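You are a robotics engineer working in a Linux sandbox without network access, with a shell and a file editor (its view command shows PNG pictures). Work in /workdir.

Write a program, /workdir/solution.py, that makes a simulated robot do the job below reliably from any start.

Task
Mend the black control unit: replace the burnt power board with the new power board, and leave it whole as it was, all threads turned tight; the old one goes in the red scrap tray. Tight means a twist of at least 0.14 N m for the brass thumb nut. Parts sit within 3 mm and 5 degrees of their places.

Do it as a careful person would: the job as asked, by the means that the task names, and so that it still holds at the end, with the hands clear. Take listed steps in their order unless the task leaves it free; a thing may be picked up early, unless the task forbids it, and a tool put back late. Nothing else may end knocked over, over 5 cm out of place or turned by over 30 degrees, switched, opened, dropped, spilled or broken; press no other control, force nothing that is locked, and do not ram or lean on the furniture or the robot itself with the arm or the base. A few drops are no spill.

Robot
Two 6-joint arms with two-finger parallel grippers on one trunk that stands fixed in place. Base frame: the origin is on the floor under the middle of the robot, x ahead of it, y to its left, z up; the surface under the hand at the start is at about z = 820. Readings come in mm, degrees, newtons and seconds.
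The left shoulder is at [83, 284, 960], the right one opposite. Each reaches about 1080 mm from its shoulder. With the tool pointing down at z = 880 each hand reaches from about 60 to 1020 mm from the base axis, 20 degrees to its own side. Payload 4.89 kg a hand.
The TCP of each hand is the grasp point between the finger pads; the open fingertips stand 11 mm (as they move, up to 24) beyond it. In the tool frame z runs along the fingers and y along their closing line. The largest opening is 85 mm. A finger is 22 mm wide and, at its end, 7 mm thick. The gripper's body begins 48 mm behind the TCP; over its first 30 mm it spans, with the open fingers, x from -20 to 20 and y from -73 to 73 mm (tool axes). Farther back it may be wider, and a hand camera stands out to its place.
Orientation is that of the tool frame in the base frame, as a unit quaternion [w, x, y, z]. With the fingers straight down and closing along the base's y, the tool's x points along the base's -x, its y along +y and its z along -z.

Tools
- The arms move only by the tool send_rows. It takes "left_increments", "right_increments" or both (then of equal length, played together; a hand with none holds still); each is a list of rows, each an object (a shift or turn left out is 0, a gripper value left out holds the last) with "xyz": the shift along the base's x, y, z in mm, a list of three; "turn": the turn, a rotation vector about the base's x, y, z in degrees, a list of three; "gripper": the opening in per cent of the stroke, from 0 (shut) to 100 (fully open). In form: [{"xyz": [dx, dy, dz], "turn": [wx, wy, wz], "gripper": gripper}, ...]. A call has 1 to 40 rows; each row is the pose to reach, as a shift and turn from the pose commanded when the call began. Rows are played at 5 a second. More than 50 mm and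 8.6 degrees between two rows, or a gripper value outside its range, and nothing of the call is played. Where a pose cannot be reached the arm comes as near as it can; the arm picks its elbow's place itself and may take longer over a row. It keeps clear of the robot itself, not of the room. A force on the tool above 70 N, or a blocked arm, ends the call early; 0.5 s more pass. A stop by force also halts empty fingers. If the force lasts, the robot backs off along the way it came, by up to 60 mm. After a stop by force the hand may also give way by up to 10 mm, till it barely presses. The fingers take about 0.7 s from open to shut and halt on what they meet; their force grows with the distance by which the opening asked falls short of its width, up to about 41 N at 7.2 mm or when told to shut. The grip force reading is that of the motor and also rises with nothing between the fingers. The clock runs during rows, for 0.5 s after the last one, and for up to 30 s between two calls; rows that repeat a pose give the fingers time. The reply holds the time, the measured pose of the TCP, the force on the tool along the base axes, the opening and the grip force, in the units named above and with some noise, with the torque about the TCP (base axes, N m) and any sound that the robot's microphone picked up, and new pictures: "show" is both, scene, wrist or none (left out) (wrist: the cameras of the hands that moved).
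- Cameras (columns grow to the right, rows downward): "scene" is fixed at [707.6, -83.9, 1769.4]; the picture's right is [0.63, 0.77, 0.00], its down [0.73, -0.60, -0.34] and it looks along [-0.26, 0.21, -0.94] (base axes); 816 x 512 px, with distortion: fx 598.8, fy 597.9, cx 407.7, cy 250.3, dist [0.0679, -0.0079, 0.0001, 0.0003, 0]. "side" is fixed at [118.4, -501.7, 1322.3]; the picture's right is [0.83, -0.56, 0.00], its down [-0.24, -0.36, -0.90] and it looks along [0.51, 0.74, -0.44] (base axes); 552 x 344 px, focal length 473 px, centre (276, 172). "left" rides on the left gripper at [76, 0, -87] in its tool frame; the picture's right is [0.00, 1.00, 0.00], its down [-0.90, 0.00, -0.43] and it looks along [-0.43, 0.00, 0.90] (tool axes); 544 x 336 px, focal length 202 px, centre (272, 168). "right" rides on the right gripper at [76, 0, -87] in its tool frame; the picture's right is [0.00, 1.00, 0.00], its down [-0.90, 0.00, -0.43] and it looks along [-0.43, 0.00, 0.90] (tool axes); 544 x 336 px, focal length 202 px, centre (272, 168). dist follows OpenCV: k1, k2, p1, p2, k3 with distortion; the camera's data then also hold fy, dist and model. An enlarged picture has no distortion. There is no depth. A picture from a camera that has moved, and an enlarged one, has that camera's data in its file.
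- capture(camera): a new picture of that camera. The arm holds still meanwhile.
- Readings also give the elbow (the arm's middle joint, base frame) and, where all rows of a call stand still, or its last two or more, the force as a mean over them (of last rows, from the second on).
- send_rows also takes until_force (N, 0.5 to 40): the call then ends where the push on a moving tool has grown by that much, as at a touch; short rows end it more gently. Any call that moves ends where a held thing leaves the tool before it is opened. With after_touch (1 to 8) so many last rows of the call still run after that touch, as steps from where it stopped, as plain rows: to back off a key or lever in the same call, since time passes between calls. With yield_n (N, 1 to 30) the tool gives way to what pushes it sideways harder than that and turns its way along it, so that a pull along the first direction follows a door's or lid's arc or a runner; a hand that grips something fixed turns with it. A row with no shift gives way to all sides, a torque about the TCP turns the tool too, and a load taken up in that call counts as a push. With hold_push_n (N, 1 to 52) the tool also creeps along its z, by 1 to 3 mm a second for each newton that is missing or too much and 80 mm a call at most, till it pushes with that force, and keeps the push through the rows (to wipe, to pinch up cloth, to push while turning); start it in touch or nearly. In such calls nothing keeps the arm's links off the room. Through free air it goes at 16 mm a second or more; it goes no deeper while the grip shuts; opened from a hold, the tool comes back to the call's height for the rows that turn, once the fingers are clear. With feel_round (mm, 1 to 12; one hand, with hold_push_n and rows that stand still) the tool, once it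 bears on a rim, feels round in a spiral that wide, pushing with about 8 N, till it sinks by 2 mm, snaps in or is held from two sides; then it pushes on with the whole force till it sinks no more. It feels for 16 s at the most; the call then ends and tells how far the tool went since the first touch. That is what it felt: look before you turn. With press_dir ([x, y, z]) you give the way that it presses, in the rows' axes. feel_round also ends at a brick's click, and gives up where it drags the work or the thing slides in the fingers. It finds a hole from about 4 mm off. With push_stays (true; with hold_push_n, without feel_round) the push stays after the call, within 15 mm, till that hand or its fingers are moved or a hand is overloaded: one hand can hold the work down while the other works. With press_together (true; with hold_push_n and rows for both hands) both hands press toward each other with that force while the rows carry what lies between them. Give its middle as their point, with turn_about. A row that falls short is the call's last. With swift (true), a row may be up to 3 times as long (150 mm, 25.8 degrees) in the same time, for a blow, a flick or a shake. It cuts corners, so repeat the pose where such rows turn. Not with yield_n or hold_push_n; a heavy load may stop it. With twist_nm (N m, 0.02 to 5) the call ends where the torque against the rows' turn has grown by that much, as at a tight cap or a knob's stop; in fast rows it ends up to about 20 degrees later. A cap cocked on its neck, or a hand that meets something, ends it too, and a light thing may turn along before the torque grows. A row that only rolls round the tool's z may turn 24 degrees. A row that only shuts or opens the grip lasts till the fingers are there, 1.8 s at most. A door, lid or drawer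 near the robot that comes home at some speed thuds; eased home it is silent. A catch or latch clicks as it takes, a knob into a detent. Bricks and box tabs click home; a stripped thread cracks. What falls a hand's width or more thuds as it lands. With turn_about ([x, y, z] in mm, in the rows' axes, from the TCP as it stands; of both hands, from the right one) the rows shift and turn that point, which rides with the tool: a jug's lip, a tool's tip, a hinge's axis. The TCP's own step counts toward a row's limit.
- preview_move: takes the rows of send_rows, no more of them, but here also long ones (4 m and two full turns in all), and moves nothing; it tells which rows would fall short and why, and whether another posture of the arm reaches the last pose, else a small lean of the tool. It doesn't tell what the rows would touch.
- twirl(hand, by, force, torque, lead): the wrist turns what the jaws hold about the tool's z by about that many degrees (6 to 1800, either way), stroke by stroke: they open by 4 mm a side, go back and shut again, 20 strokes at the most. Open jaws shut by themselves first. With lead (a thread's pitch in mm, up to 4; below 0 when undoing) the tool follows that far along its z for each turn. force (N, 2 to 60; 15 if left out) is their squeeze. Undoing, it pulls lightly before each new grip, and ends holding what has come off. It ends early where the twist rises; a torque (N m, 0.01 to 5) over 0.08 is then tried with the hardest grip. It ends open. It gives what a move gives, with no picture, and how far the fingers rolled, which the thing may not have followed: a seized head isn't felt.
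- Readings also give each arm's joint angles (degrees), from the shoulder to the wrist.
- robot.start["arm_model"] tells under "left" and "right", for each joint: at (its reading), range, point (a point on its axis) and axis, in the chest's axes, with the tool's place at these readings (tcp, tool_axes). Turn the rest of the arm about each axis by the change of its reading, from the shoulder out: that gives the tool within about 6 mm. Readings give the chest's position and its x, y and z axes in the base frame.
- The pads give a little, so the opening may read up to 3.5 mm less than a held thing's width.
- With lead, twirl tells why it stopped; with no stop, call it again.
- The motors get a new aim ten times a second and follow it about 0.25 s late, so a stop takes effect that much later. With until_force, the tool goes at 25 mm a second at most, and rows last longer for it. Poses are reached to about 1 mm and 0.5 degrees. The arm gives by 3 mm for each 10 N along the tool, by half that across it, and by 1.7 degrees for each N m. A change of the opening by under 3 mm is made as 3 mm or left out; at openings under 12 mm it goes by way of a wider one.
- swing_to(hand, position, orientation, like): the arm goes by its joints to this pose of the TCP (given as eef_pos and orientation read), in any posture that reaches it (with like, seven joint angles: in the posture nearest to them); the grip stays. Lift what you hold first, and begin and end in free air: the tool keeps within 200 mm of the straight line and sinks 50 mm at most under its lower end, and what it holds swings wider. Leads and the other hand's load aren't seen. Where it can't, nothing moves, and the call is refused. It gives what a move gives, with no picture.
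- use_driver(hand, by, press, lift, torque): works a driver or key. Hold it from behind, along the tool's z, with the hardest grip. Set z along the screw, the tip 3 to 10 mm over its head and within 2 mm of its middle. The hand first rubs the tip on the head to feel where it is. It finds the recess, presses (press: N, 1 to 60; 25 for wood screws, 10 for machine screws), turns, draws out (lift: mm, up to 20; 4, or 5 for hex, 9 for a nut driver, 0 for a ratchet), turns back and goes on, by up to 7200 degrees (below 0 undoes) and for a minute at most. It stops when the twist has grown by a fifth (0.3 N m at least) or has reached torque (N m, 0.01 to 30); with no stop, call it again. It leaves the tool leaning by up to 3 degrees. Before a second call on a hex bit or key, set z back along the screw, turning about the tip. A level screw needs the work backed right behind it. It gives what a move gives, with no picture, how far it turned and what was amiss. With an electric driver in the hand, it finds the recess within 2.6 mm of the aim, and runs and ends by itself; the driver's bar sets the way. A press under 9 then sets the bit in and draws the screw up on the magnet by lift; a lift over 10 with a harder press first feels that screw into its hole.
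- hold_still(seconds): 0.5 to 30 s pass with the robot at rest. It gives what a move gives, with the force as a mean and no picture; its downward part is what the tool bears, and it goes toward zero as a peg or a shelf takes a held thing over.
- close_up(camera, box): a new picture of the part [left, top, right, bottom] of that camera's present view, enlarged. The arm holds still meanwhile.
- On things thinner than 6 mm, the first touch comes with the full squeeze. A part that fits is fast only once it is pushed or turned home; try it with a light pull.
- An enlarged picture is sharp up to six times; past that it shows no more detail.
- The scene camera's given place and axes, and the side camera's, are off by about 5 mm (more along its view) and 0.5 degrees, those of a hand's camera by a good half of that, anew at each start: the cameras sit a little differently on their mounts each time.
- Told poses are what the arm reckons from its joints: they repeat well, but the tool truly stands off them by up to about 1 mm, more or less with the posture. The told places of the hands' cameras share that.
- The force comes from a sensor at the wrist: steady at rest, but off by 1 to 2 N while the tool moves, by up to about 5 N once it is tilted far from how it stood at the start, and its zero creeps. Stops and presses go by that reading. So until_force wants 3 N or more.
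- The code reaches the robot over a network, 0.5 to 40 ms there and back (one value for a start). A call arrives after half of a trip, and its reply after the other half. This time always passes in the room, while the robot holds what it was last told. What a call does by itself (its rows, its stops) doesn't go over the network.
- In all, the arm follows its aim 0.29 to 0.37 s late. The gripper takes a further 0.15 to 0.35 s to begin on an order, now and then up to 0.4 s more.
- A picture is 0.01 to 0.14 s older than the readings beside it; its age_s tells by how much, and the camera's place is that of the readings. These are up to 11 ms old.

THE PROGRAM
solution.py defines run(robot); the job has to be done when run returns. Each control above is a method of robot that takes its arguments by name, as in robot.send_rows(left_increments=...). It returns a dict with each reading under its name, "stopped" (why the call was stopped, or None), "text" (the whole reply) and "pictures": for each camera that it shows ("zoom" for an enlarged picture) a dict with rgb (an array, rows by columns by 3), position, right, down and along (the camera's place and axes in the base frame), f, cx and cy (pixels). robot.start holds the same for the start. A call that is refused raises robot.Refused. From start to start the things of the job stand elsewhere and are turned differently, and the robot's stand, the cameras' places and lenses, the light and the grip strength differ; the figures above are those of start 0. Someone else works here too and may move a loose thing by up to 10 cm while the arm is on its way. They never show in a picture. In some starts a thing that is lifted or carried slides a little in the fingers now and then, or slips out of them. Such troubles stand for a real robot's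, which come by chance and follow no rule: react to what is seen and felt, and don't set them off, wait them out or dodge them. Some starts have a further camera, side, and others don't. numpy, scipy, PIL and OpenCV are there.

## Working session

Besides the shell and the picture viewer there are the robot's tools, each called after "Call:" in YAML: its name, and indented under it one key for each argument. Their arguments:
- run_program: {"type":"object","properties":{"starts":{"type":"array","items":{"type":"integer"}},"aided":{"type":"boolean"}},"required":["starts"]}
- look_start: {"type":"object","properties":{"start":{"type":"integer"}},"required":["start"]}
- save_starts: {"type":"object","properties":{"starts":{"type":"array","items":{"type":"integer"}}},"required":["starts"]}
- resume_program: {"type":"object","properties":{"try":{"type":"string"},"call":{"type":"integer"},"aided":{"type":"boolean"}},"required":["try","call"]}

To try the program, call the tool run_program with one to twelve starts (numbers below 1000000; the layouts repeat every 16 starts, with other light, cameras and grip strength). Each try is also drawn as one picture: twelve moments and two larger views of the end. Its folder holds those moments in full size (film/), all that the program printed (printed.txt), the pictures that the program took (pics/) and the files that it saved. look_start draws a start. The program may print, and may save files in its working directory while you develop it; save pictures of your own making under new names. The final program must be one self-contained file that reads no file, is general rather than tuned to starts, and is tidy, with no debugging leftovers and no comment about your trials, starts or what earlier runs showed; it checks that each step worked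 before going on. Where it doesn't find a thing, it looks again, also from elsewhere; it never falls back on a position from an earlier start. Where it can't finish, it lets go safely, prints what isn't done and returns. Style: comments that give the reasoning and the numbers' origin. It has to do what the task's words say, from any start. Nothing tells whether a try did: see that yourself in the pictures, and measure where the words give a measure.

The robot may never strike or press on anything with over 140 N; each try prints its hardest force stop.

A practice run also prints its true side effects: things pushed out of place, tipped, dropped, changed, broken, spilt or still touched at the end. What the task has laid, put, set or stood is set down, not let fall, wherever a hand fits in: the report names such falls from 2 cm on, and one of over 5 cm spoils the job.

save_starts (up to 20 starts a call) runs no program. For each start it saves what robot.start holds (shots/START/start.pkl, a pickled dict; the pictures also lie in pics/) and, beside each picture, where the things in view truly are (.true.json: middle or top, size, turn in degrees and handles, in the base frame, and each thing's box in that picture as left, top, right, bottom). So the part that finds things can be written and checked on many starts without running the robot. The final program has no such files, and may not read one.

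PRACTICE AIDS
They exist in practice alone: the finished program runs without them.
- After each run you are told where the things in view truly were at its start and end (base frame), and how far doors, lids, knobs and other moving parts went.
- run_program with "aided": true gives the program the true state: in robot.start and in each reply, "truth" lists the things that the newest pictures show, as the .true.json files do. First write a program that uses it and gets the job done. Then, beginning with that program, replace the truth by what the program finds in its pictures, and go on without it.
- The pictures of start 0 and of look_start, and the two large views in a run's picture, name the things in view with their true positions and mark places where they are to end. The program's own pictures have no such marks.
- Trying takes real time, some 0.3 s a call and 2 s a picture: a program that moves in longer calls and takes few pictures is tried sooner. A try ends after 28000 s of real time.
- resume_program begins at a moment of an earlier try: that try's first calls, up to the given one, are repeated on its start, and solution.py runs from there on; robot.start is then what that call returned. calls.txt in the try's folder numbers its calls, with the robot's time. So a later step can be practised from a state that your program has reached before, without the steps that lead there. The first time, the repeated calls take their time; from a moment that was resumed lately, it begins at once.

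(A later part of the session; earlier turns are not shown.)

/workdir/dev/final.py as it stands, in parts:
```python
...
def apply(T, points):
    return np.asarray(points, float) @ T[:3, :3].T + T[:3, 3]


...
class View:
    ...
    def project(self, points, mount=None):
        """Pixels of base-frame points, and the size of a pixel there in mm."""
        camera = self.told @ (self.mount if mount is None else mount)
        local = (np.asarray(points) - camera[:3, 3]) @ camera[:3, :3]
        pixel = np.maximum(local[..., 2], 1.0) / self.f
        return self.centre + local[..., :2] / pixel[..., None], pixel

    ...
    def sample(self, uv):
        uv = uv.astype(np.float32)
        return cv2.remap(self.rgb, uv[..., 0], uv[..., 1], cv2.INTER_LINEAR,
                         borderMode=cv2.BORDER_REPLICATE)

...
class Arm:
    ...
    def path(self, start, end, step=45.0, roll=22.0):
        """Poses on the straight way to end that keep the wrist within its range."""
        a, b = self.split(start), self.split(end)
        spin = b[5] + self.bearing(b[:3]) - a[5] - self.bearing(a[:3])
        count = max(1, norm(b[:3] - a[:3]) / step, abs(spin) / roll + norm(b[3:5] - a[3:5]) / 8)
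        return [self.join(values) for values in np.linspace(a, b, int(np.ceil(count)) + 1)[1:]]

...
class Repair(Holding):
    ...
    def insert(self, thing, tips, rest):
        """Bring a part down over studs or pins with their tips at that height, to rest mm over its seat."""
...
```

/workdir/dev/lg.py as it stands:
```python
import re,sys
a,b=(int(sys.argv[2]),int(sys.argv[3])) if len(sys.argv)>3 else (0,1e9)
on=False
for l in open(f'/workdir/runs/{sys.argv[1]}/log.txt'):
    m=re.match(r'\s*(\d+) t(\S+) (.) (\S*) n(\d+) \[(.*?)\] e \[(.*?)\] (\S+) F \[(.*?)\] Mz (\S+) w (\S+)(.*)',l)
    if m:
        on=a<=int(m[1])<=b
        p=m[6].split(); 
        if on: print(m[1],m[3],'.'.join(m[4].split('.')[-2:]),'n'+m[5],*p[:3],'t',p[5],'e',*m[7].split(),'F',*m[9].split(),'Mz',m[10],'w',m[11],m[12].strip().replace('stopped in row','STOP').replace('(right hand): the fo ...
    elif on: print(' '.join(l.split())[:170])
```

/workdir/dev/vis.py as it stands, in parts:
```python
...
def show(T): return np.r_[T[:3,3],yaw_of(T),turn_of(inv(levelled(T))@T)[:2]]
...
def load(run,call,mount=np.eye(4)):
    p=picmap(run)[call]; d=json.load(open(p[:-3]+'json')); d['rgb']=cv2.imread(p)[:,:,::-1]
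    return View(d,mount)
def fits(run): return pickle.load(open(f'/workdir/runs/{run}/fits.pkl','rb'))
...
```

View /workdir/runs/021_start51/film.png

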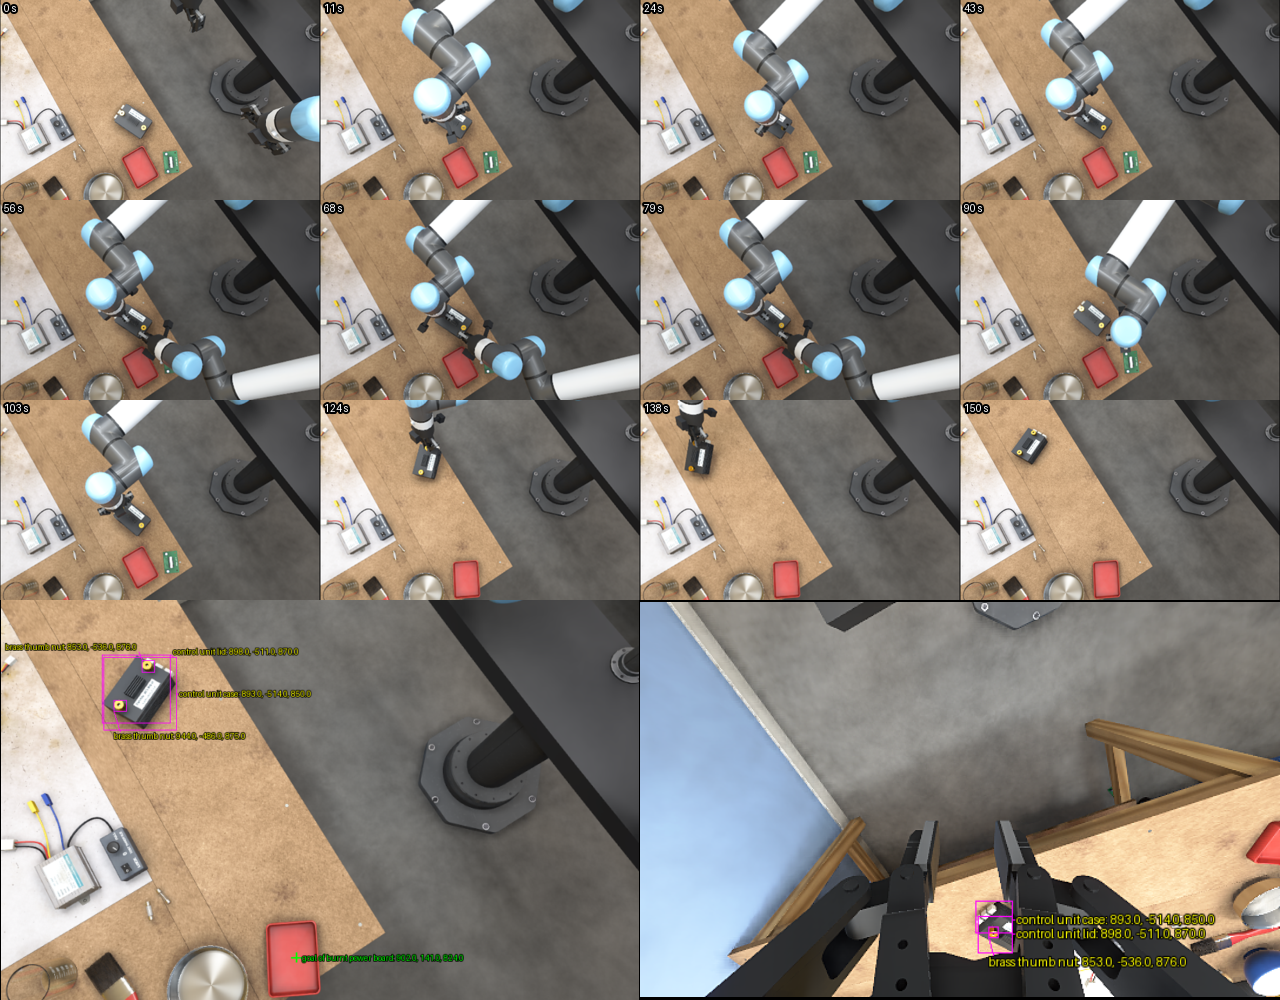

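```bash
cd /workdir; grep -E "STEP|SETBACK|lower [a-z]|locate [a-z]|remove.unscrew|lift.move" runs/021_start60/log.txt | tr -s ' ' | cut -c1-150 | head -30; for s in 54 50; do echo == $s; grep -E "STEP|SETBACK|lower [a-z]|locate [a-z]|slide .*carry|tighten [0-9]" runs/021_start$s/log.txt | tr -s ' ' | cut -c1-120; done
```

```text
STEP 0 survey
STEP 22 bring_near
 32 t39.0 r fetch.lift.move n7 [ 903.2 -171.1 930.1 0. 0. -70.6] e [ 0.4 -0. -0.3] 0.07 F [-0.3 0. -6.5] Mz -0.01 w 20.5 
 lower control unit 1.6
STEP 57 calibrate
STEP 71 remove first thumb nut
 86 t107.1 r remove.unscrew.set_fingers n2 [ 904. -208.9 899.4 0. 0. -166.1] e [-0.5 0.1 0.8] 0.05 F [ 0.2 -1. 0.3] Mz 0.01 w 20.9 
 87 t111.1 r persist.remove.unscrew n17 [ 903.6 -208.5 900.5 -0.1 0. 165.7] e [-0.9 0.5 -1.1] 0.25 F [-0.7 -1.5 -3.5] Mz 0.02 w 20.9 
 88 t120.0 r persist.remove.unscrew n34 [ 903.4 -208.9 901.8 0.1 0.1 166. ] e [-1.1 0.1 -0.7] 0.16 F [ 1. -1.2 -3.2] Mz 0.02 w 20.9 
 89 t128.4 r persist.remove.unscrew n34 [ 903.3 -209. 902.3 0.2 0.1 165.8] e [-1.2 0. -1.1] 0.34 F [ 1.2 -0.4 -3. ] Mz 0.0 w 20.9 
 90 t137.0 r persist.remove.unscrew n34 [ 903.2 -208.6 902.9 -0.1 0.1 166. ] e [-1.3 0.4 -1.4] 0.16 F [ 0.3 0. -4.7] Mz -0.01 w 20.1 
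 91 t145.7 r persist.remove.unscrew n34 [ 903.9 -208.9 904. -0.1 -0.1 166. ] e [-0.6 0.1 -1.2] 0.16 F [ 1.1 -0.3 -2.9] Mz 0.03 w 20.1 
 92 t154.3 r persist.remove.unscrew n34 [ 903.7 -208.5 905.2 0.2 -0.4 166. ] e [-0.8 0.5 -1. ] 0.41 F [-0.3 -1.1 -4.2] Mz 0.01 w 20.9 
 93 t162.8 r persist.remove.unscrew n34 [ 903.6 -208.2 908.2 0. -0. 165.8] e [-0.9 0.8 1.1] 0.11 F [-1. -0.5 -0.1] Mz -0.01 w 20.9 
 96 t166.3 r unscrew.lift.move n6 [ 903.9 -208.6 932.8 0. -0. 165.9] e [-0.6 0.4 0.8] 0.11 F [ 0.2 -0.2 -0.6] Mz -0.02 w 20.9 
SETBACK 102 the first thumb nut is not in the fingers
 locate first thumb nut [ 876. -123.24 866.38 180. 0. 0. ] sits False
SETBACK 115 something was in the way of the fingers at the first thumb nut
 locate first thumb nut [ 876.04 -123.25 867.13 179.99 0. 0. ] sits False
SETBACK 126 something was in the way of the fingers at the first thumb nut
 locate first thumb nut [ 875.92 -123.12 866.76 179.99 0. 0. ] sits False
SETBACK 137 something was in the way of the fingers at the first thumb nut
 locate first thumb nut [ 875.86 -123.07 866.61 179.99 0. 0. ] sits False
SETBACK 148 something was in the way of the fingers at the first thumb nut
 locate first thumb nut [ 875.92 -123.18 866.43 179.99 0. 0. ] sits False
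SETBACK 159 something was in the way of the fingers at the first thumb nut
== 54
STEP 0 survey
STEP 26 bring_near
STEP 28 calibrate
STEP 42 remove first thumb nut
 slide first thumb nut set_down.carry.g 0.06 [-1.32 0.04 1.26] [ 0.06 -1.49 -0.01]
 lower first thumb nut 2.7
STEP 82 remove second thumb nut
 slide second thumb nut set_down.carry.g 0.19 [-0.62 -0.01 1.22] [-0.16 1.87 0. ]
 lower second thumb nut 2.5
STEP 125 remove lid
 slide lid set_down.carry.g 1.90 [-2.62 -0.23 0.75] [-0.06 1.22 0.34]
 lower lid 4.6
SETBACK 143 the lid did not come down on its place
 slide lid set_down.carry.g 2.15 [0.15 0.02 3.67] [-0.03 0.32 -0.02]
 lower lid 0.9
STEP 156 remove logic board
 slide logic board set_down.carry.g 0.30 [-0.01 -0.01 0.55] [ 0.07 -0.24 0.06]
 lower logic board 1.9
STEP 188 scrap
 slide burnt power board set_down.carry.g 0.13 [ 0.29 0.05 -0.19] [-0.13 0.06 -0.12]
 lower burnt power board 0.5
STEP 219 fit_loose new power board
 slide new power board insert.carry.g 0.11 [ 0.49 -0.14 -0.75] [0.46 0.34 0.3 ]
 lower new power board -1.1
STEP 246 fit_logic
 slide logic board insert.carry.g 0.05 [ 0.33 -0. -0.57] [0.34 0.41 0.07]
 lower logic board 0.3
STEP 274 fit_loose lid
 slide lid insert.carry.g 0.09 [0.05 0.03 0.07] [-0.13 0.01 -0.07]
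 lower lid 2.7
STEP 299 fit_nut first thumb nut
 slide first thumb nut insert.carry.g 0.28 [-1.33 0.14 1.53] [-0.05 0.42 -0. ]
 lower first thumb nut 3.9
 tighten 0.25 after 6
STEP 353 fit_nut second thumb nut
 slide second thumb nut insert.carry.g 0.38 [-0.43 -0.1 0.79] [0.16 2.34 0.01]
 lower second thumb nut 3.3
 tighten 0.37 after 2
STEP 410 put_back
== 50
STEP 0 survey
STEP 26 bring_near
STEP 28 calibrate
STEP 44 remove first thumb nut
 slide first thumb nut set_down.carry.g 0.29 [-1.38 -0.18 1.73] [-0.01 0.71 0.01]
 lower first thumb nut 0.8
STEP 83 remove second thumb nut
 slide second thumb nut set_down.carry.g 0.36 [-1.1 -0.16 1.63] [0.37 1.96 0.01]
 lower second thumb nut 1.2
STEP 123 remove lid
 slide lid set_down.carry.g 1.63 [-2.27 -0.11 0.67] [0.31 1. 0.2 ]
 lower lid 7.2
SETBACK 141 the lid did not come down on its place
SETBACK 144 the lid is not in the fingers
 locate lid [ 740.55 -190.52 820. 2.59 0. 0. ] sits False
STEP 152 remove logic board
 slide logic board set_down.carry.g 0.56 [0.01 0.04 0.96] [-0.31 -0.66 -0.09]
 lower logic board 0.6
STEP 183 scrap
 slide burnt power board set_down.carry.g 0.19 [ 0.24 -0.02 -0.02] [0. 0. 0.05]
 lower burnt power board 0.1
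STEP 212 fit_loose new power board
 slide new power board set_down.carry.g 0.05 [ 0.06 -0.06 -0.1 ] [ 0.21 -0.09 0. ]
 lower new power board 0.1
SETBACK 246 the new power board is not in the fingers
 locate new power board [ 599.8 -182.85 820. -149.85 0. 0. ] sits False
 slide new power board insert.carry.g 2.59 [ 0.55 -0.1 3.86] [0.22 0.61 0. ]
 lower new power board 9.6
STEP 277 fit_logic
 slide logic board insert.carry.g 0.16 [ 0.34 -0.12 -0.65] [-0.15 0.62 0.02]
 lower logic board 0.6
STEP 306 fit_loose lid
 slide lid insert.carry.g 0.74 [ 0.96 0.04 -0.19] [ 0.19 -0.46 -0.08]
 lower lid -0.2
STEP 329 fit_nut first thumb nut
 slide first thumb nut insert.carry.g 0.05 [-0.28 0.11 0.22] [-0.25 -0.32 0.01]
 lower first thumb nut 11.5
 tighten 0.30 after 14
STEP 390 fit_nut second thumb nut
 slide second thumb nut insert.carry.g 0.15 [-0.88 -0.08 0.76] [-0.11 -0.72 0.01]
 lower second thumb nut 4.9
 tighten 0.28 after 10
STEP 444 put_back
```

```bash
cd /workdir; python dev/lg.py 021_start60 93 116 | grep -v parking | cut -c1-160; echo; python dev/lg.py 021_start50 124 152 | grep -v parking | cut -c1-160; echo; python dev/lg.py 021_start50 240 277 | grep -v -E "parking|settle" | cut -c1-160
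```

```text
93 r remove.unscrew n34 903.6 -208.2 908.2 t 165.8 e -0.9 0.8 1.1 F -1. -0.5 -0.1 Mz -0.01 w 20.9 
94 r clasp.set_fingers n2 903.2 -208.3 907.3 t 165.8 e -1.3 0.7 0.2 F 0. 0.1 -0.2 Mz 0.0 w 20.9 
fit 95 unscrew.clasp.seeming_grip NUT q 0.76 [ 903.37 -209.07 874.56 -60.19 -2.34 0.21] d [-0.59 -0.35 -1.47 0. -2.12 -0.08]
96 r lift.move n6 903.9 -208.6 932.8 t 165.9 e -0.6 0.4 0.8 F 0.2 -0.2 -0.6 Mz -0.02 w 20.9 
97 r at_nut.move n9 902.7 -208.3 932.8 t 0.2 e -1.5 0.8 0.8 F 0.1 0.1 -0.5 Mz 0.0 w 20.9 
98 l holding.move n6 869.6 -95.3 902. t 54.2 e 0.3 0.8 0. F -0.6 -1.2 0.2 Mz 0.1 w 0.0 
99 l holding.move n3 847.1 -56.9 970.2 t 52.7 e 0.1 0.2 -0.4 F 0. -1.4 -0.6 Mz 0.06 w 0.0 
100 l rest.move n17 399.9 419.5 1169.5 t -0. e 0. -0.6 -0.4 F 0.2 -0.1 -0.6 Mz -0.01 w 0.0 
101 r travel.move n6 855. -51.9 932.1 t -23.5 e 3.6 -15.7 0.1 F 0.1 0. -0.2 Mz -0.01 w 9.9 STOP 5 (right hand): the held thing left the tool;
102 r travel.move n2 851.5 -36.6 932.1 t -25.8 e 0.1 -0.4 0.1 F 0.2 -0.1 0. Mz -0.01 w 0.0 
SETBACK 102 the first thumb nut is not in the fingers
103 r travel.move n4 854. -52.3 970.5 t -80. e 0.4 -0.6 0.5 F 0. -0.2 -0.3 Mz -0.02 w 85.1 
fit 104 locate.find.confirm NUT q 0.00 [853.62 -51.72 820. 121.28 0. 0. ] d [0. 0. 0. 0. 0. 0.]
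fit 104 locate.find.confirm NUT q 0.00 [853.62 -51.72 820. 121.28 0. 0. ] d [0. 0. 0. 0. 0. 0.]
seek 105 820.0 [(0.82, array([ 890.62, -167.72, 0. ])), (0.76, array([ 887.62, -151.22, 0. ])), (0.54, array([ 857.62, -140.72, 0. ]))]
seek 105 845.0 [(0.89, array([ 881.62, -140.72, 0. ])), (0.42, array([ 853.12, -121.22, 0. ]))]
seek 105 870.0 [(0.95, array([ 874.12, -121.22, 0. ])), (0.31, array([ 850.12, -103.22, 0. ]))]
fit 106 find.sight.confirm NUT q 0.68 [ 874.64 -120.68 870.01 180. 0. -0. ] d [-0.51 -0.55 0.01 -0. 0. -0. ]
107 r travel.move n3 874.5 -121. 970. t -79.9 e -0.1 -0.3 0. F -0.2 0. -0.2 Mz 0.01 w 85.1 
fit 108 locate.find.confirm NUT q 0.89 [ 875.23 -121.74 870.05 180. 0. -0. ] d [-0.6 1.06 0.03 -0. 0. 0. ]
109 r travel.move n9 875.4 -122.3 970.5 t 80.3 e 0.2 -0.6 0.5 F -0.1 -0.4 -0.1 Mz -0.01 w 85.1 
fit 110 locate.find.confirm NUT q 0.88 [ 876.18 -124.79 870.06 180. 0. -0. ] d [-0.94 3.05 0.02 -0. -0. -0. ]
locate first thumb nut [ 876. -123.24 866.38 180. 0. 0. ] sits False
111 r travel.move n2 876.3 -123.8 932.1 t 78.8 e 0.3 -0.6 0.1 F -0.3 -0.4 0.1 Mz 0.01 w 85.1 
fit 112 fetch.find.confirm NUT q 0.66 [ 876.1 -122.81 866.43 179.99 -0. -0. ] d [-0.1 -0.43 0.05 -0. -0. -0. ]
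113 r straddle.move n2 875.7 -122.9 932.1 t 78.7 e -0.4 -0.1 0.1 F -0.1 -0.4 -0.3 Mz 0.0 w 31.9 
114 r straddle.feel n6 876.2 -123.7 915.8 t 78.8 e 0.1 -0.9 0.4 F -0.2 -0.3 0. Mz 0.01 w 31.9 
115 r straddle.feel n8 876. -123.9 907.3 t 78.8 e -0.1 -1.1 9.9 F -0.4 0. 0.7 Mz 0.0 w 31.9 STOP 5 d
SETBACK 115 something was in the way of the fingers at the first thumb nut
116 r let_go.set_fingers n2 876. -123.8 907.3 t 78.8 e 0. 0.1 0. F -0.2 -0.3 -0.2 Mz 0.0 w 39.1 

124 r travel.move n6 556.8 -65. 932.3 t 0.7 e 0.3 -0.5 0.3 F 0.4 -0.1 0.3 Mz -0.01 w 84.9 
fit 125 find_case.find.confirm UNIT q 0.97 [556.45 -64.67 819.98 23.24 0.04 0.02] d [-0.11 -0.14 0.04 -0.26 0.02 0.02]
126 r travel.move n2 556.9 -64.8 932. t 0.1 e 0.4 -0.1 0. F 0.1 0.1 0.4 Mz 0.0 w 84.9 
fit 127 fetch.find.confirm LID q 0.65 [556.48 -64.65 861.24 23.24 0.04 0.06] d [0.03 0.04 0.27 0. 0. 0.04]
128 r straddle.move n2 556.9 -64.8 932.1 t 0.1 e 0.4 -0.1 0.1 F 0.1 -0.1 0.7 Mz -0.01 w 31.5 
129 r straddle.feel n6 556.6 -64.8 911.8 t 0.1 e 0.1 -0.1 -0.4 F -0.1 0.3 0.3 Mz 0.01 w 31.5 
130 r straddle.feel n8 557.1 -64.8 894.1 t 0.1 e 0.6 -0.1 -0.1 F 0.4 -0.1 -0.1 Mz 0.02 w 31.5 
131 r clasp.set_fingers n2 557.1 -64.8 894. t 0.1 e 0.6 -0.1 -0.2 F 0. 0. 0. Mz 0.01 w 20.4 
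fit 132 grasp.clasp.seeming_grip LID q 0.32 [556.83 -64.92 860.64 23.12 0.01 -0.04] d [ 0.13 0.38 -0.63 -0.1 0.07 -0.06]
fit 132 grasp.clasp.seeming_grip LID q 0.44 [554.74 -65.67 861.25 23.35 0.24 -1.07] d [-2.08 0.51 -0.03 0.13 0.3 -1.09]
slide lid fetch.grasp.g 1.91 [2.08 0.5 0.03] [-0.31 -1.09 -0.13]
133 r lift.move n7 556.8 -65.1 929.1 t 0.1 e 0.3 -0.4 -0.1 F -0.2 -0.1 -1.6 Mz -0.02 w 20.4 
134 r travel.move n6 755.4 -156.2 931.7 t 4.4 e 0.9 -0.3 -0.3 F -0.5 -0.5 -1. Mz -0.01 w 20.4 
fit 135 set_down.carry.seeming_grip LID q 0.68 [ 755. -156.36 898.38 14.99 0.32 0.01] d [ 2.26 -0.13 -0.72 -0.2 -0.31 1. ]
slide lid set_down.carry.g 1.63 [-2.27 -0.11 0.67] [0.31 1. 0.2 ]
136 r lower.move n2 751.9 -156.8 932.3 t 4.4 e 0.2 -0.1 0.3 F 0.2 0.2 -1.3 Mz 0.0 w 20.4 
137 r lower.feel n16 752.4 -157. 865.5 t 4.4 e 0.7 -0.3 0.1 F -0.5 -0.1 -1.1 Mz 0.0 w 20.4 
138 r settle.move n2 752.2 -156.9 861.3 t 4.4 e 0.5 -0.2 -0.1 F 0.1 0. -1.2 Mz 0.0 w 20.4 
139 r settle.move n2 751.6 -157. 860.9 t 4.4 e -0.1 -0.3 -0.5 F -0.1 0.2 -0.7 Mz 0.0 w 20.4 
140 r settle.move n2 751.3 -156.5 861.9 t 4.4 e -0.4 0.2 0.5 F 0. -0.3 -1.1 Mz -0.01 w 20.4 
141 r lower.feel n9 751.6 -156.1 860.6 t 4.4 e -0.1 0.6 13.2 F -0.2 -0.2 -1.4 Mz 0.0 w 20.4 STOP 4 d
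lower lid 7.2
SETBACK 141 the lid did not come down on its place
142 r rise.move n4 751.2 -156.3 933. t 4.4 e -0.4 -0.2 1. F -0.1 0.2 -1.3 Mz -0.02 w 20.4 
143 r travel.move n5 720.1 -258. 932.5 t -21.5 e 10.2 31.9 0.5 F 0.1 -0.1 -0.1 Mz -0.01 w 0.0 STOP 4 (right hand): the held thing left the tool;
144 r travel.move n2 710.1 -290.5 932.1 t -29.7 e 0.2 -0.6 0.1 F 0.5 0.5 -0.2 Mz -0.01 w 0.0 
SETBACK 144 the lid is not in the fingers
145 r travel.move n4 722.3 -258.4 970.2 t -80. e -0.2 0.2 0.2 F -0.2 -0.1 -0.1 Mz -0.02 w 85.2 
fit 146 locate.find.confirm LID q 0.02 [ 725.86 -260.01 820. -17.48 -0. 0. ] d [ 3.69 -0.28 -0. 1.54 -0. 0. ]
fit 146 locate.find.confirm LID q 0.02 [ 725.72 -260.02 819.65 -17.69 -0.12 0.49] d [ 3.55 -0.33 -0.35 1.33 -0.12 0.49]
seek 147 820.0 [(1.03, array([ 740.47, -189.55, 0. ])), (0.58, array([ 593.47, -333.55, 136. ])), (0.56, array([ 644.47, -384.55, -40. ]))]
seek 147 845.0 [(0.89, array([ 734.47, -186.55, 8. ])), (0.58, array([ 596.47, -315.55, 136. ])), (0.56, array([ 662.47, -381.55, -48. ]))]
seek 147 870.0 [(0.68, array([ 722.47, -186.55, 8. ])), (0.58, array([ 599.47, -294.55, 136. ])), (0.56, array([ 674.47, -372.55, -48. ]))]
fit 148 find.sight.confirm LID q 1.00 [ 740.4 -190.72 819.81 2.63 -0. -0.01] d [-0.06 -1.17 -0.19 2.63 -0. -0.01]
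149 r travel.move n3 740.5 -190.6 969.6 t -80.1 e 0.1 0.1 -0.4 F -0.5 -0.3 -0.1 Mz -0.01 w 85.2 
fit 150 locate.find.confirm LID q 0.98 [ 740.58 -190.62 819.49 2.56 0.02 -0.02] d [ 0.18 0.09 -0.31 -0.06 0.02 -0.01]
151 r travel.move n9 740.3 -190.4 969.4 t 80.3 e -0.3 0.2 -0.6 F 0.3 -0.4 -0.2 Mz -0.01 w 85.2 
fit 152 locate.find.confirm LID q 1.00 [ 740.56 -190.43 819.52 2.59 0.02 -0. ] d [-0.02 0.19 0.02 0.02 0. 0.01]
locate lid [ 740.55 -190.52 820. 2.59 0. 0. ] sits False
STEP 152 remove logic board

240 r straddle.move n2 599.4 -183.4 931.7 t -160.4 e -0.2 -0.1 -0.3 F -0.2 0.2 -0.2 Mz 0.0 w 30.3 
241 r straddle.feel n15 599.7 -183.3 869.3 t -160.4 e 0.1 -0. 0.1 F 0. -0.2 0.2 Mz 0.02 w 30.3 
242 r straddle.feel n8 599.5 -183.4 851.6 t -160.4 e -0.1 -0.1 0.4 F 0. 0. 0.6 Mz 0.01 w 30.3 
243 r clasp.set_fingers n2 599.6 -183.4 851.6 t -160.4 e 0. -0.1 0.4 F -0.1 -0.1 0.6 Mz 0.01 w 18.9 
fit 244 grasp.clasp.seeming_grip POWER q 0.67 [ 599.4 -182.89 819.89 -149.84 0.11 0.06] d [ 1.12 0.44 0.45 -0.28 0.22 -0.14]
slide new power board fetch.grasp.g 1.24 [-1.12 0.44 -0.44] [-0.22 -0.14 0.28]
245 r lift.move n7 599.2 -183.4 876.7 t -160.4 e -0.4 -0.1 -9.5 F 0.1 0.1 -0.5 Mz -0.03 w 0.0 STOP 5 (right hand): the held thing left the tool;
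246 r lift.move n3 599.3 -183.4 885.7 t -160.4 e -0.3 -0.1 -0.5 F 0. -0.3 -0.5 Mz -0.02 w 0.0 
SETBACK 246 the new power board is not in the fingers
247 r let_go.set_fingers n2 599.3 -183.4 885.7 t -160.4 e -0.3 -0.1 -0.5 F 0.1 -0.2 -0.4 Mz -0.03 w 8.1 
248 r rise.move n3 599.3 -183.4 931.7 t -160.4 e -0.3 -0.1 -0.3 F 0. -0.1 -0.7 Mz -0.02 w 8.1 
249 r travel.move n5 599.4 -183.3 970.1 t -79.9 e -0.2 -0. 0.1 F -0.3 -0.2 -0.2 Mz -0.01 w 84.9 
fit 250 locate.find.confirm POWER q 0.92 [ 600.03 -183.42 819.37 -149.91 -0.03 0.01] d [-0.31 0.35 -0.3 -0.28 -0.01 0. ]
fit 250 locate.find.confirm POWER q 0.64 [ 600.08 -183.54 819.12 30.17 0.04 -0.01] d [-0.02 -0.13 -0.24 0.08 0.01 0. ]
251 r travel.move n9 600.1 -183.6 969.6 t 79.9 e 0.1 -0.2 -0.4 F -0.1 0.5 0. Mz -0.01 w 84.9 
fit 252 locate.find.confirm POWER q 0.94 [ 599.78 -182.27 819.48 -149.85 -0.03 0.01] d [-0.36 -1.12 0.11 0.06 -0. 0. ]
fit 252 locate.find.confirm POWER q 0.61 [ 599.77 -182.29 819.52 30.12 0.02 -0.01] d [-0.02 -0.02 0.03 -0.03 -0.01 -0. ]
locate new power board [ 599.8 -182.85 820. -149.85 0. 0. ] sits False
253 r travel.move n5 556.8 -65.1 931.5 t 0.6 e 0.2 -0.3 -0.5 F -0.1 -0.6 0. Mz 0.0 w 84.9 
fit 254 find_case.find.confirm CASE q 0.94 [556.79 -64.76 820. 23.21 0.06 -0.06] d [ 0.11 -0.17 -0.02 0.04 0. -0.01]
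255 r travel.move n9 600. -183.2 931.7 t -160.3 e 0.2 -0.4 -0.3 F -0.4 0.2 -0.2 Mz -0.01 w 84.9 
fit 256 fetch.find.confirm POWER q 0.94 [ 599.23 -182.8 819.54 -149.84 0. 0.01] d [ 0.46 -0.32 -0.46 0.01 0. 0.01]
fit 256 fetch.find.confirm POWER q 0.61 [ 599.15 -182.88 819.3 30.17 -0.02 -0.02] d [-0.11 -0.03 -0.25 0.01 -0.01 -0.01]
257 r straddle.move n2 599.1 -183.3 931.5 t -160.3 e -0.1 -0.5 -0.5 F -0.4 0.1 -0.1 Mz 0.01 w 30.9 
258 r straddle.feel n15 599.4 -183.5 868.5 t -160.3 e 0.2 -0.7 -0.5 F -0.3 0.2 0.3 Mz 0.01 w 30.9 
259 r straddle.feel n8 599.4 -183.2 850.7 t -160.3 e 0.2 -0.4 -0.3 F 0.2 0. -0.2 Mz 0.02 w 30.9 
260 r clasp.set_fingers n2 599.3 -183.2 850.8 t -160.3 e 0.1 -0.4 -0.2 F -0.1 0.3 0. Mz 0.02 w 18.9 
fit 261 grasp.clasp.seeming_grip POWER q 0.67 [ 599.08 -182.95 819.8 -149.7 0.15 0.07] d [ 1.33 0.51 0.23 0.09 0.28 -0.04]
slide new power board fetch.grasp.g 1.33 [-1.33 0.51 -0.23] [-0.28 -0.04 -0.09]
262 r lift.move n7 599.2 -183.4 886. t -160.3 e -0. -0.6 -0. F 0.2 -0.2 -1.6 Mz -0.01 w 18.9 
263 r rise.move n3 599.2 -183.4 931.9 t -160.3 e -0. -0.6 -0.1 F -0.1 0.1 -1. Mz -0.01 w 18.9 
264 r travel.move n9 557.2 -64.8 932. t 0.3 e 0.3 -0.1 0. F 0.5 0.4 -1.4 Mz 0.0 w 18.9 
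fit 265 insert.carry.seeming_grip POWER q 0.68 [557.89 -64.24 896.82 23.15 0.05 0.48] d [-0.57 -0.12 -3.85 -0.01 -0.22 0.61]
slide new power board insert.carry.g 2.59 [ 0.55 -0.1 3.86] [0.22 0.61 0. ]
266 r lower.move n2 557.1 -64.6 931.7 t 0.4 e 0. 0.1 -0.3 F 0.5 0.1 -1.3 Mz -0.01 w 18.9 
267 r lower.feel n13 557.3 -64.6 877.1 t 0.4 e 0.2 0.1 -0. F -0.1 0.2 -0.5 Mz 0.02 w 18.9 
271 r lower.feel n12 556.9 -65. 868.7 t 0.4 e -0.2 -0.3 15.6 F -0.3 0.3 -0.6 Mz -0.01 w 18.9 STOP 5 d
lower new power board 9.6
272 r fit_loose.insert n5 556.9 -65.8 859.6 t -0.1 e 0. -0.8 -9.1 F 2.6 1.3 5.4 Mz 0.13 w 18.9 the right tool went since the first touch: [-0.3, -1.5, -0.1
273 r release.set_fingers n2 557. -65.8 859.6 t -0.1 e 0.1 0. 0. F 0.2 0.1 0.1 Mz -0.01 w 30.9 
274 r rise.move n4 555.7 -66. 929.6 t 0.4 e -1.2 -0.2 -2.4 F -0.2 0.4 -0.6 Mz -0.01 w 30.9 
275 r rise.move n2 556.9 -66. 931.7 t 0.4 e 0. -0.2 -0.3 F 0. 0.6 0.2 Mz -0.01 w 30.9 
276 r travel.move n2 556.9 -65.9 931.9 t 0.1 e 0. -0.1 -0.1 F -0.2 0. -0.5 Mz -0.02 w 84.9 
fit 277 fit_loose.leave_seated.confirm POWER q 0.82 [558.7 -64.64 823.74 22.7 0.08 -0.04] d [ 1.8 -0.65 -0.27 -0.51 0.02 0.02]
fit 277 fit_loose.leave_seated.confirm POWER q 0.60 [ 558.75 -64.6 823.63 -157.29 -0.11 0.03] d [-0.07 -0.02 -0.1 0.01 -0.02 -0.01]
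STEP 277 fit_logic
```

```bash
cd /workdir; cat dev/vis.py | head -50; ls runs/021_start60/pics | sed -n '1,400p' | grep png | tr '\n' ' ' | cut -c1-900
```

```text
import glob,pickle,sys
for f in sorted(glob.glob('/workdir/dev/src/[0-3]*.py')): exec(compile(open(f).read(),f,'exec'))
np.set_printoptions(precision=2,suppress=True,linewidth=170)
def L(n): return pickle.load(open('/workdir/runs/'+n+'.pkl','rb'))
def overlay(view,shape,T,reach=1.,k=2):
    edges=clear_edges(view,shape,T)
    im=cv2.resize(view.rgb[:,:,::-1].astype(np.uint8),None,fx=k,fy=k,interpolation=cv2.INTER_CUBIC)
    m=match_edges(view,edges,T,reach); e=edge_misfit(view,m,T); tol=max(1.5,.4/view.project(T[:3,3])[1])
    for p in view.project(apply(T,m[0]))[0]: cv2.circle(im,tuple(np.int32(np.clip((p+.5)*k,-9e3,9e3))),2,(0,0,255),-1)
    for p,r in zip(m[1][m[4]],e[m[4]]): cv2.circle(im,tuple(np.int32((p+.5)*k)),2,(0,255,0) if abs(r)<tol else (255,0,255),-1)
    return im
def sheet(ims,cols,name,w=816):
    h=int(w*336/544); ims=[cv2.resize(i,(w,h),interpolation=cv2.INTER_AREA) for i in ims]
    while len(ims)%cols: ims.append(np.zeros_like(ims[0]))
    cv2.imwrite(name,np.vstack([np.hstack(ims[i:i+cols]) for i in range(0,len(ims),cols)]))
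def show(T): return np.r_[T[:3,3],yaw_of(T),turn_of(inv(levelled(T))@T)[:2]]
import json,os
def picmap(run):
    calls=[int(l.split()[0]) for l in open(f'/workdir/runs/{run}/calls.txt') if 'close_up' in l]
    pics=sorted(glob.glob(f'/workdir/runs/{run}/pics/*_zoom.png'),key=lambda p:int(os.path.basename(p).split('_')[0]))
    return dict(zip(calls,pics))
def load(run,call,mount=np.eye(4)):
    p=picmap(run)[call]; d=json.load(open(p[:-3]+'json')); d['rgb']=cv2.imread(p)[:,:,::-1]
    return View(d,mount)
def fits(run): return pickle.load(open(f'/workdir/runs/{run}/fits.pkl','rb'))
def fitim(run,call,k=2,which=-1):
    f=[f for f in fits(run) if f['calls'][0]==call][which]
    return overlay(load(run,call,f['mount']),globals()[f['shape']],f['T'],k=k)
000_left.png 000_right.png 000_scene.png 000_side.png 002_zoom.png 003_zoom.png 004_zoom.png 005_zoom.png 006_zoom.png 007_zoom.png 010_zoom.png 013_zoom.png 015_zoom.png 017_zoom.png 020_zoom.png 022_zoom.png 024_zoom.png 025_zoom.png 028_zoom.png 031_zoom.png 037_zoom.png 040_zoom.png 053_zoom.png 055_zoom.png 057_zoom.png 060_zoom.png 062_zoom.png 065_zoom.png 067_zoom.png 068_zoom.png 070_zoom.png 073_zoom.png 075_zoom.png 077_zoom.png 080_zoom.png 082_zoom.png 084_zoom.png 087_zoom.png 098_zoom.png 119_zoom.png 129_zoom.png 130_zoom.png 131_zoom.png 134_zoom.png 136_zoom.png 138_zoom.png 146_zoom.png 148_zoom.png 150_zoom.png 158_zoom.png 160_zoom.png 162_zoom.png 170_zoom.png 172_zoom.png 175_zoom.png 182_zoom.png 185_zoom.png 187_zoom.png 
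```

```bash
cd /workdir; cat > dev/a.py <<'E'
import sys; sys.path.insert(0,'/workdir/dev')
from vis import *
r='021_start60'
F=fits(r)
f=[f for f in F if f['shape']=='UNIT' and f['calls'][0]<86][-1]
case=f['T']; print(show(case), f['calls'])
# rectified views in the case frame at the fins' top and lid top
def rect(call,z,mount):
    v=load(r,call,mount); s=np.arange(-75,75,.2); x,y=np.meshgrid(s,-np.arange(-50,50,.2))
    uv=v.project(apply(case,np.stack([x,y,np.full_like(x,z)],-1)))[0]
    im=np.clip(v.sample(uv)[:,:,::-1]*1.6,0,255).astype(np.uint8).copy()
    for a in range(-70,71,10): cv2.line(im,(int((a+75)*5),0),(int((a+75)*5),499),(0,255,255) if a==0 else (0,120,0),1)
    for a in range(-40,41,10): cv2.line(im,(0,int((50-a)*5)),(749,int((50-a)*5)),(0,255,255) if a==0 else (0,120,0),1)
    return im
c=[f['calls'][0] for f in F if f['shape']=='UNIT' and 70<f['calls'][0]<86][0]
cv2.imwrite('dev/a.png',np.vstack([np.hstack([rect(c,60,f['mount']),rect(105,60,f['mount'])]),np.hstack([cv2.resize(load(r,k).rgb[:,:,::-1].astype(np.uint8),(750,460)) for k in (c,110)])]))
E
python dev/a.py
```

```text
[ 878.62 -163.86  820.68  -60.22   -0.04    0.04] [82]
```

View /workdir/dev/a.png

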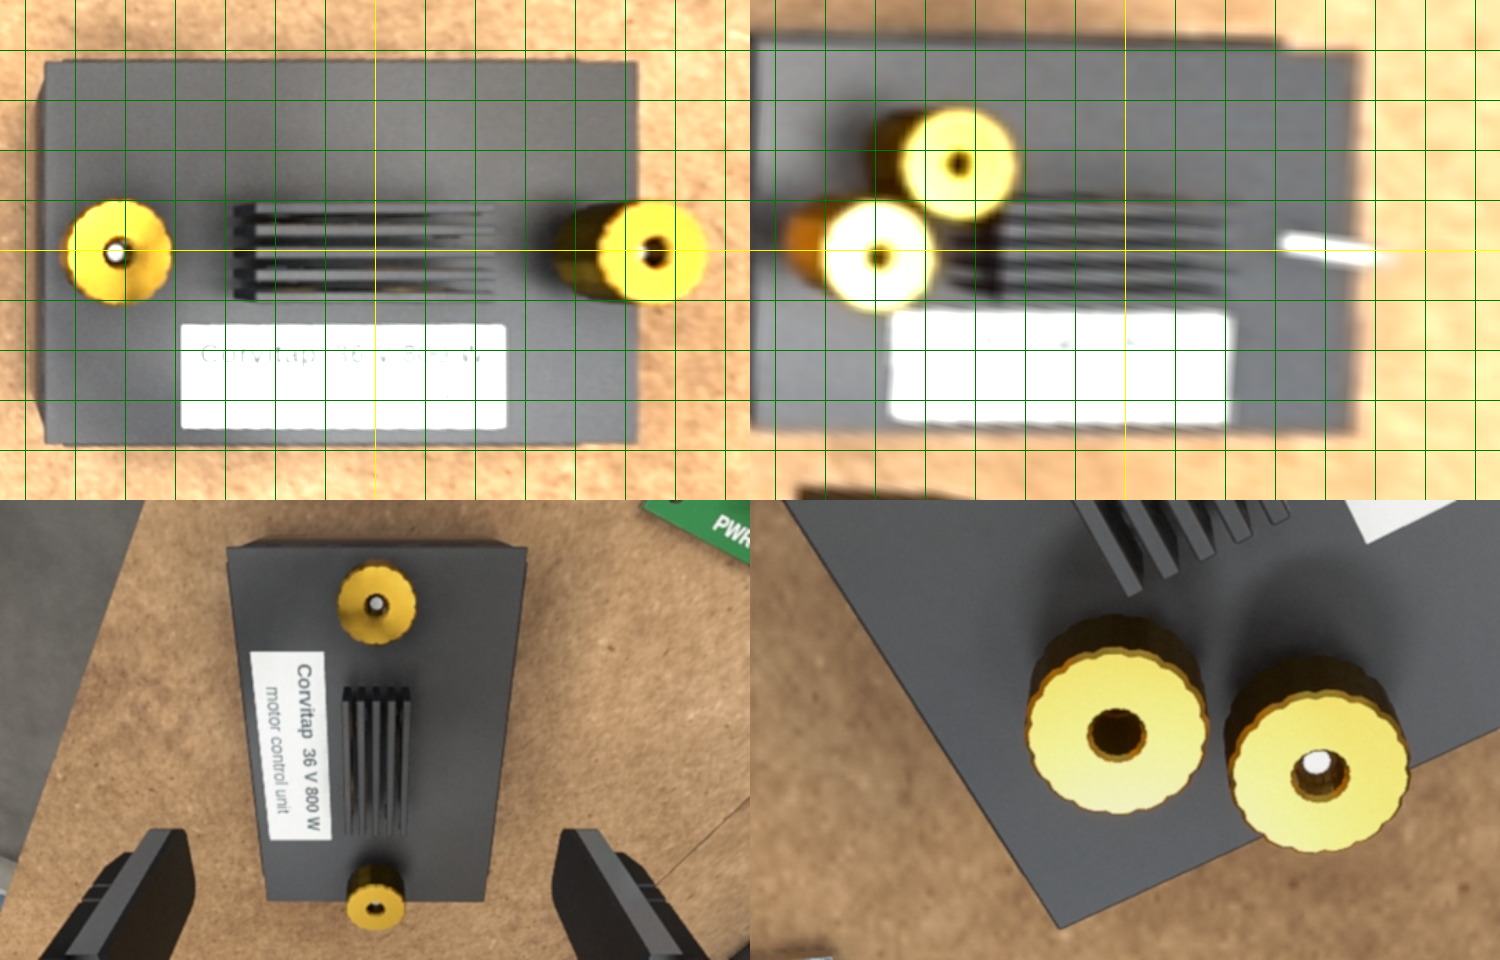

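```bash
cd /workdir; python dev/lg.py 021_start54 396 405 | cut -c1-130; python dev/lg.py 021_start54 340 348 | cut -c1-130; grep -l -i crack runs/*/log.txt; grep -h "seeming_grip" runs/02[01]*/log.txt | awk '{print $4, $3, $6}' | sed 's/ .*clasp.seeming_grip/ clasp/; s/ .*carry.seeming_grip/ carry/' | sort | awk '{k=$1" "$2; a[k]=a[k]" "$3} END{for(k in a) print k, a[k]}' | sort
```

```text
396 r persist.fit_nut n24 637. -57.1 899.6 t -110.8 e -0.1 0. 2. F 1.3 -0.8 3.4 Mz -0.01 w 20.5 
397 r persist.fit_nut n24 637. -57.8 899.5 t -110.8 e -0.1 -0.7 1.9 F -1. -3.5 3.6 Mz -0.02 w 20.1 
398 r persist.fit_nut n24 637. -57.4 899.2 t -110.8 e -0.1 -0.3 1.6 F 1.2 -1.2 3.5 Mz 0.0 w 20.1 
399 r persist.fit_nut n24 637. -57.2 899.7 t -111. e -0.1 -0.1 2.1 F 0.8 -1.1 2.6 Mz 0.0 w 20.1 
400 r persist.fit_nut n24 637. -57.4 899.5 t -110.8 e -0.1 -0.3 1.9 F 0.8 -0.9 3.2 Mz 0.05 w 20.1 
401 r persist.fit_nut n24 636.7 -57. 898. t -110.7 e -0.4 0.1 0.4 F 1.9 -1.5 0.9 Mz 0.16 w 20.8 
402 r persist.fit_nut n14 636.4 -57. 900.1 t 108.8 e -0.7 0.1 0.4 F -0.8 -1.2 -0.2 Mz -0.01 w 26.7 
403 r tighten.set_fingers n2 636.1 -57.1 900.4 t 108.8 e -1. 0. 0.7 F -3.1 -0.7 1.6 Mz 0.04 w 20.5 
404 r g.tighten n2 636.4 -57.1 900.4 t 107.6 e -0.7 0. 0.7 F -2.9 -0.9 2. Mz 0.36 w 20.5 
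tighten 0.37 after 2
405 r let_go.set_fingers n2 636.8 -57.3 900.1 t 107.1 e -0.3 -0.2 0.4 F 0. -2. -0.7 Mz -0.02 w 27.1 
340 r persist.fit_nut n32 688.8 -147.1 898.4 t -165.8 e 0.4 0.6 1. F 1. -0.9 2.3 Mz 0.0 w 20.1 
341 r persist.fit_nut n32 689.2 -147. 899.1 t -165.5 e 0.8 0.7 1.7 F 0.2 -1.4 3.7 Mz -0.01 w 20.1 
342 r persist.fit_nut n32 688.6 -147.2 897.9 t -165.1 e 0.2 0.5 0.5 F 0.1 -0.8 1. Mz 0.19 w 20.5 
343 r persist.fit_nut n18 688.9 -147.7 899.8 t 166.2 e 0.5 -0. -0. F -0.2 -1. -0.9 Mz -0.02 w 26.4 
344 r tighten.set_fingers n2 688.7 -147.4 900.1 t 166.1 e 0.3 0.3 0.3 F 0.1 0.9 -1.4 Mz -0.02 w 20.5 
345 r g.tighten n2 689. -147.4 900.1 t 164.3 e 0.6 0.3 0.3 F -1.6 -0.1 1.5 Mz 0.06 w 20.1 
346 r g.tighten n2 689. -147.4 900. t 162.5 e 0.6 0.3 0.2 F 1.6 -1.3 1.1 Mz 0.12 w 20.1 
347 r g.tighten n2 688.7 -147.4 900. t 160.6 e 0.3 0.3 0.2 F 1.1 -1. 1.4 Mz 0.23 w 20.1 
tighten 0.25 after 6
348 r let_go.set_fingers n2 689. -147.6 899.9 t 160.2 e 0.6 0.1 0.1 F 1. -1.5 -0.7 Mz -0.02 w 27.1 
BURNT carry  0.63 0.67 0.68
BURNT clasp  0.54 0.54 0.55 0.55 0.57
LID carry  0.33 0.33 0.44 0.44 0.53 0.58 0.68 0.70 0.70 0.71
LID clasp  0.32 0.35 0.44 0.47 0.48 0.48 0.67 0.68 0.72
LOGIC carry  0.64 0.67 0.70 0.72 0.73 0.75
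LOGIC clasp  0.56 0.65 0.66 0.73 0.75 0.76
NUT carry  0.20 0.22 0.27 0.27 0.27 0.29 0.32 0.33 0.45 0.45 0.56 0.63 0.65 0.71 0.72 0.75 0.76 0.76 0.79 0.83 0.83 0.84 0.84
NUT clasp  0.53 0.58 0.64 0.65 0.66 0.69 0.70 0.76 0.76 0.76 0.78 0.82 0.85 0.86 0.86 0.90
POWER carry  0.65 0.68 0.68 0.69
POWER clasp  0.67 0.67 0.67 0.68 0.69
UNIT carry  0.41 0.41
UNIT clasp  0.38 0.38
```

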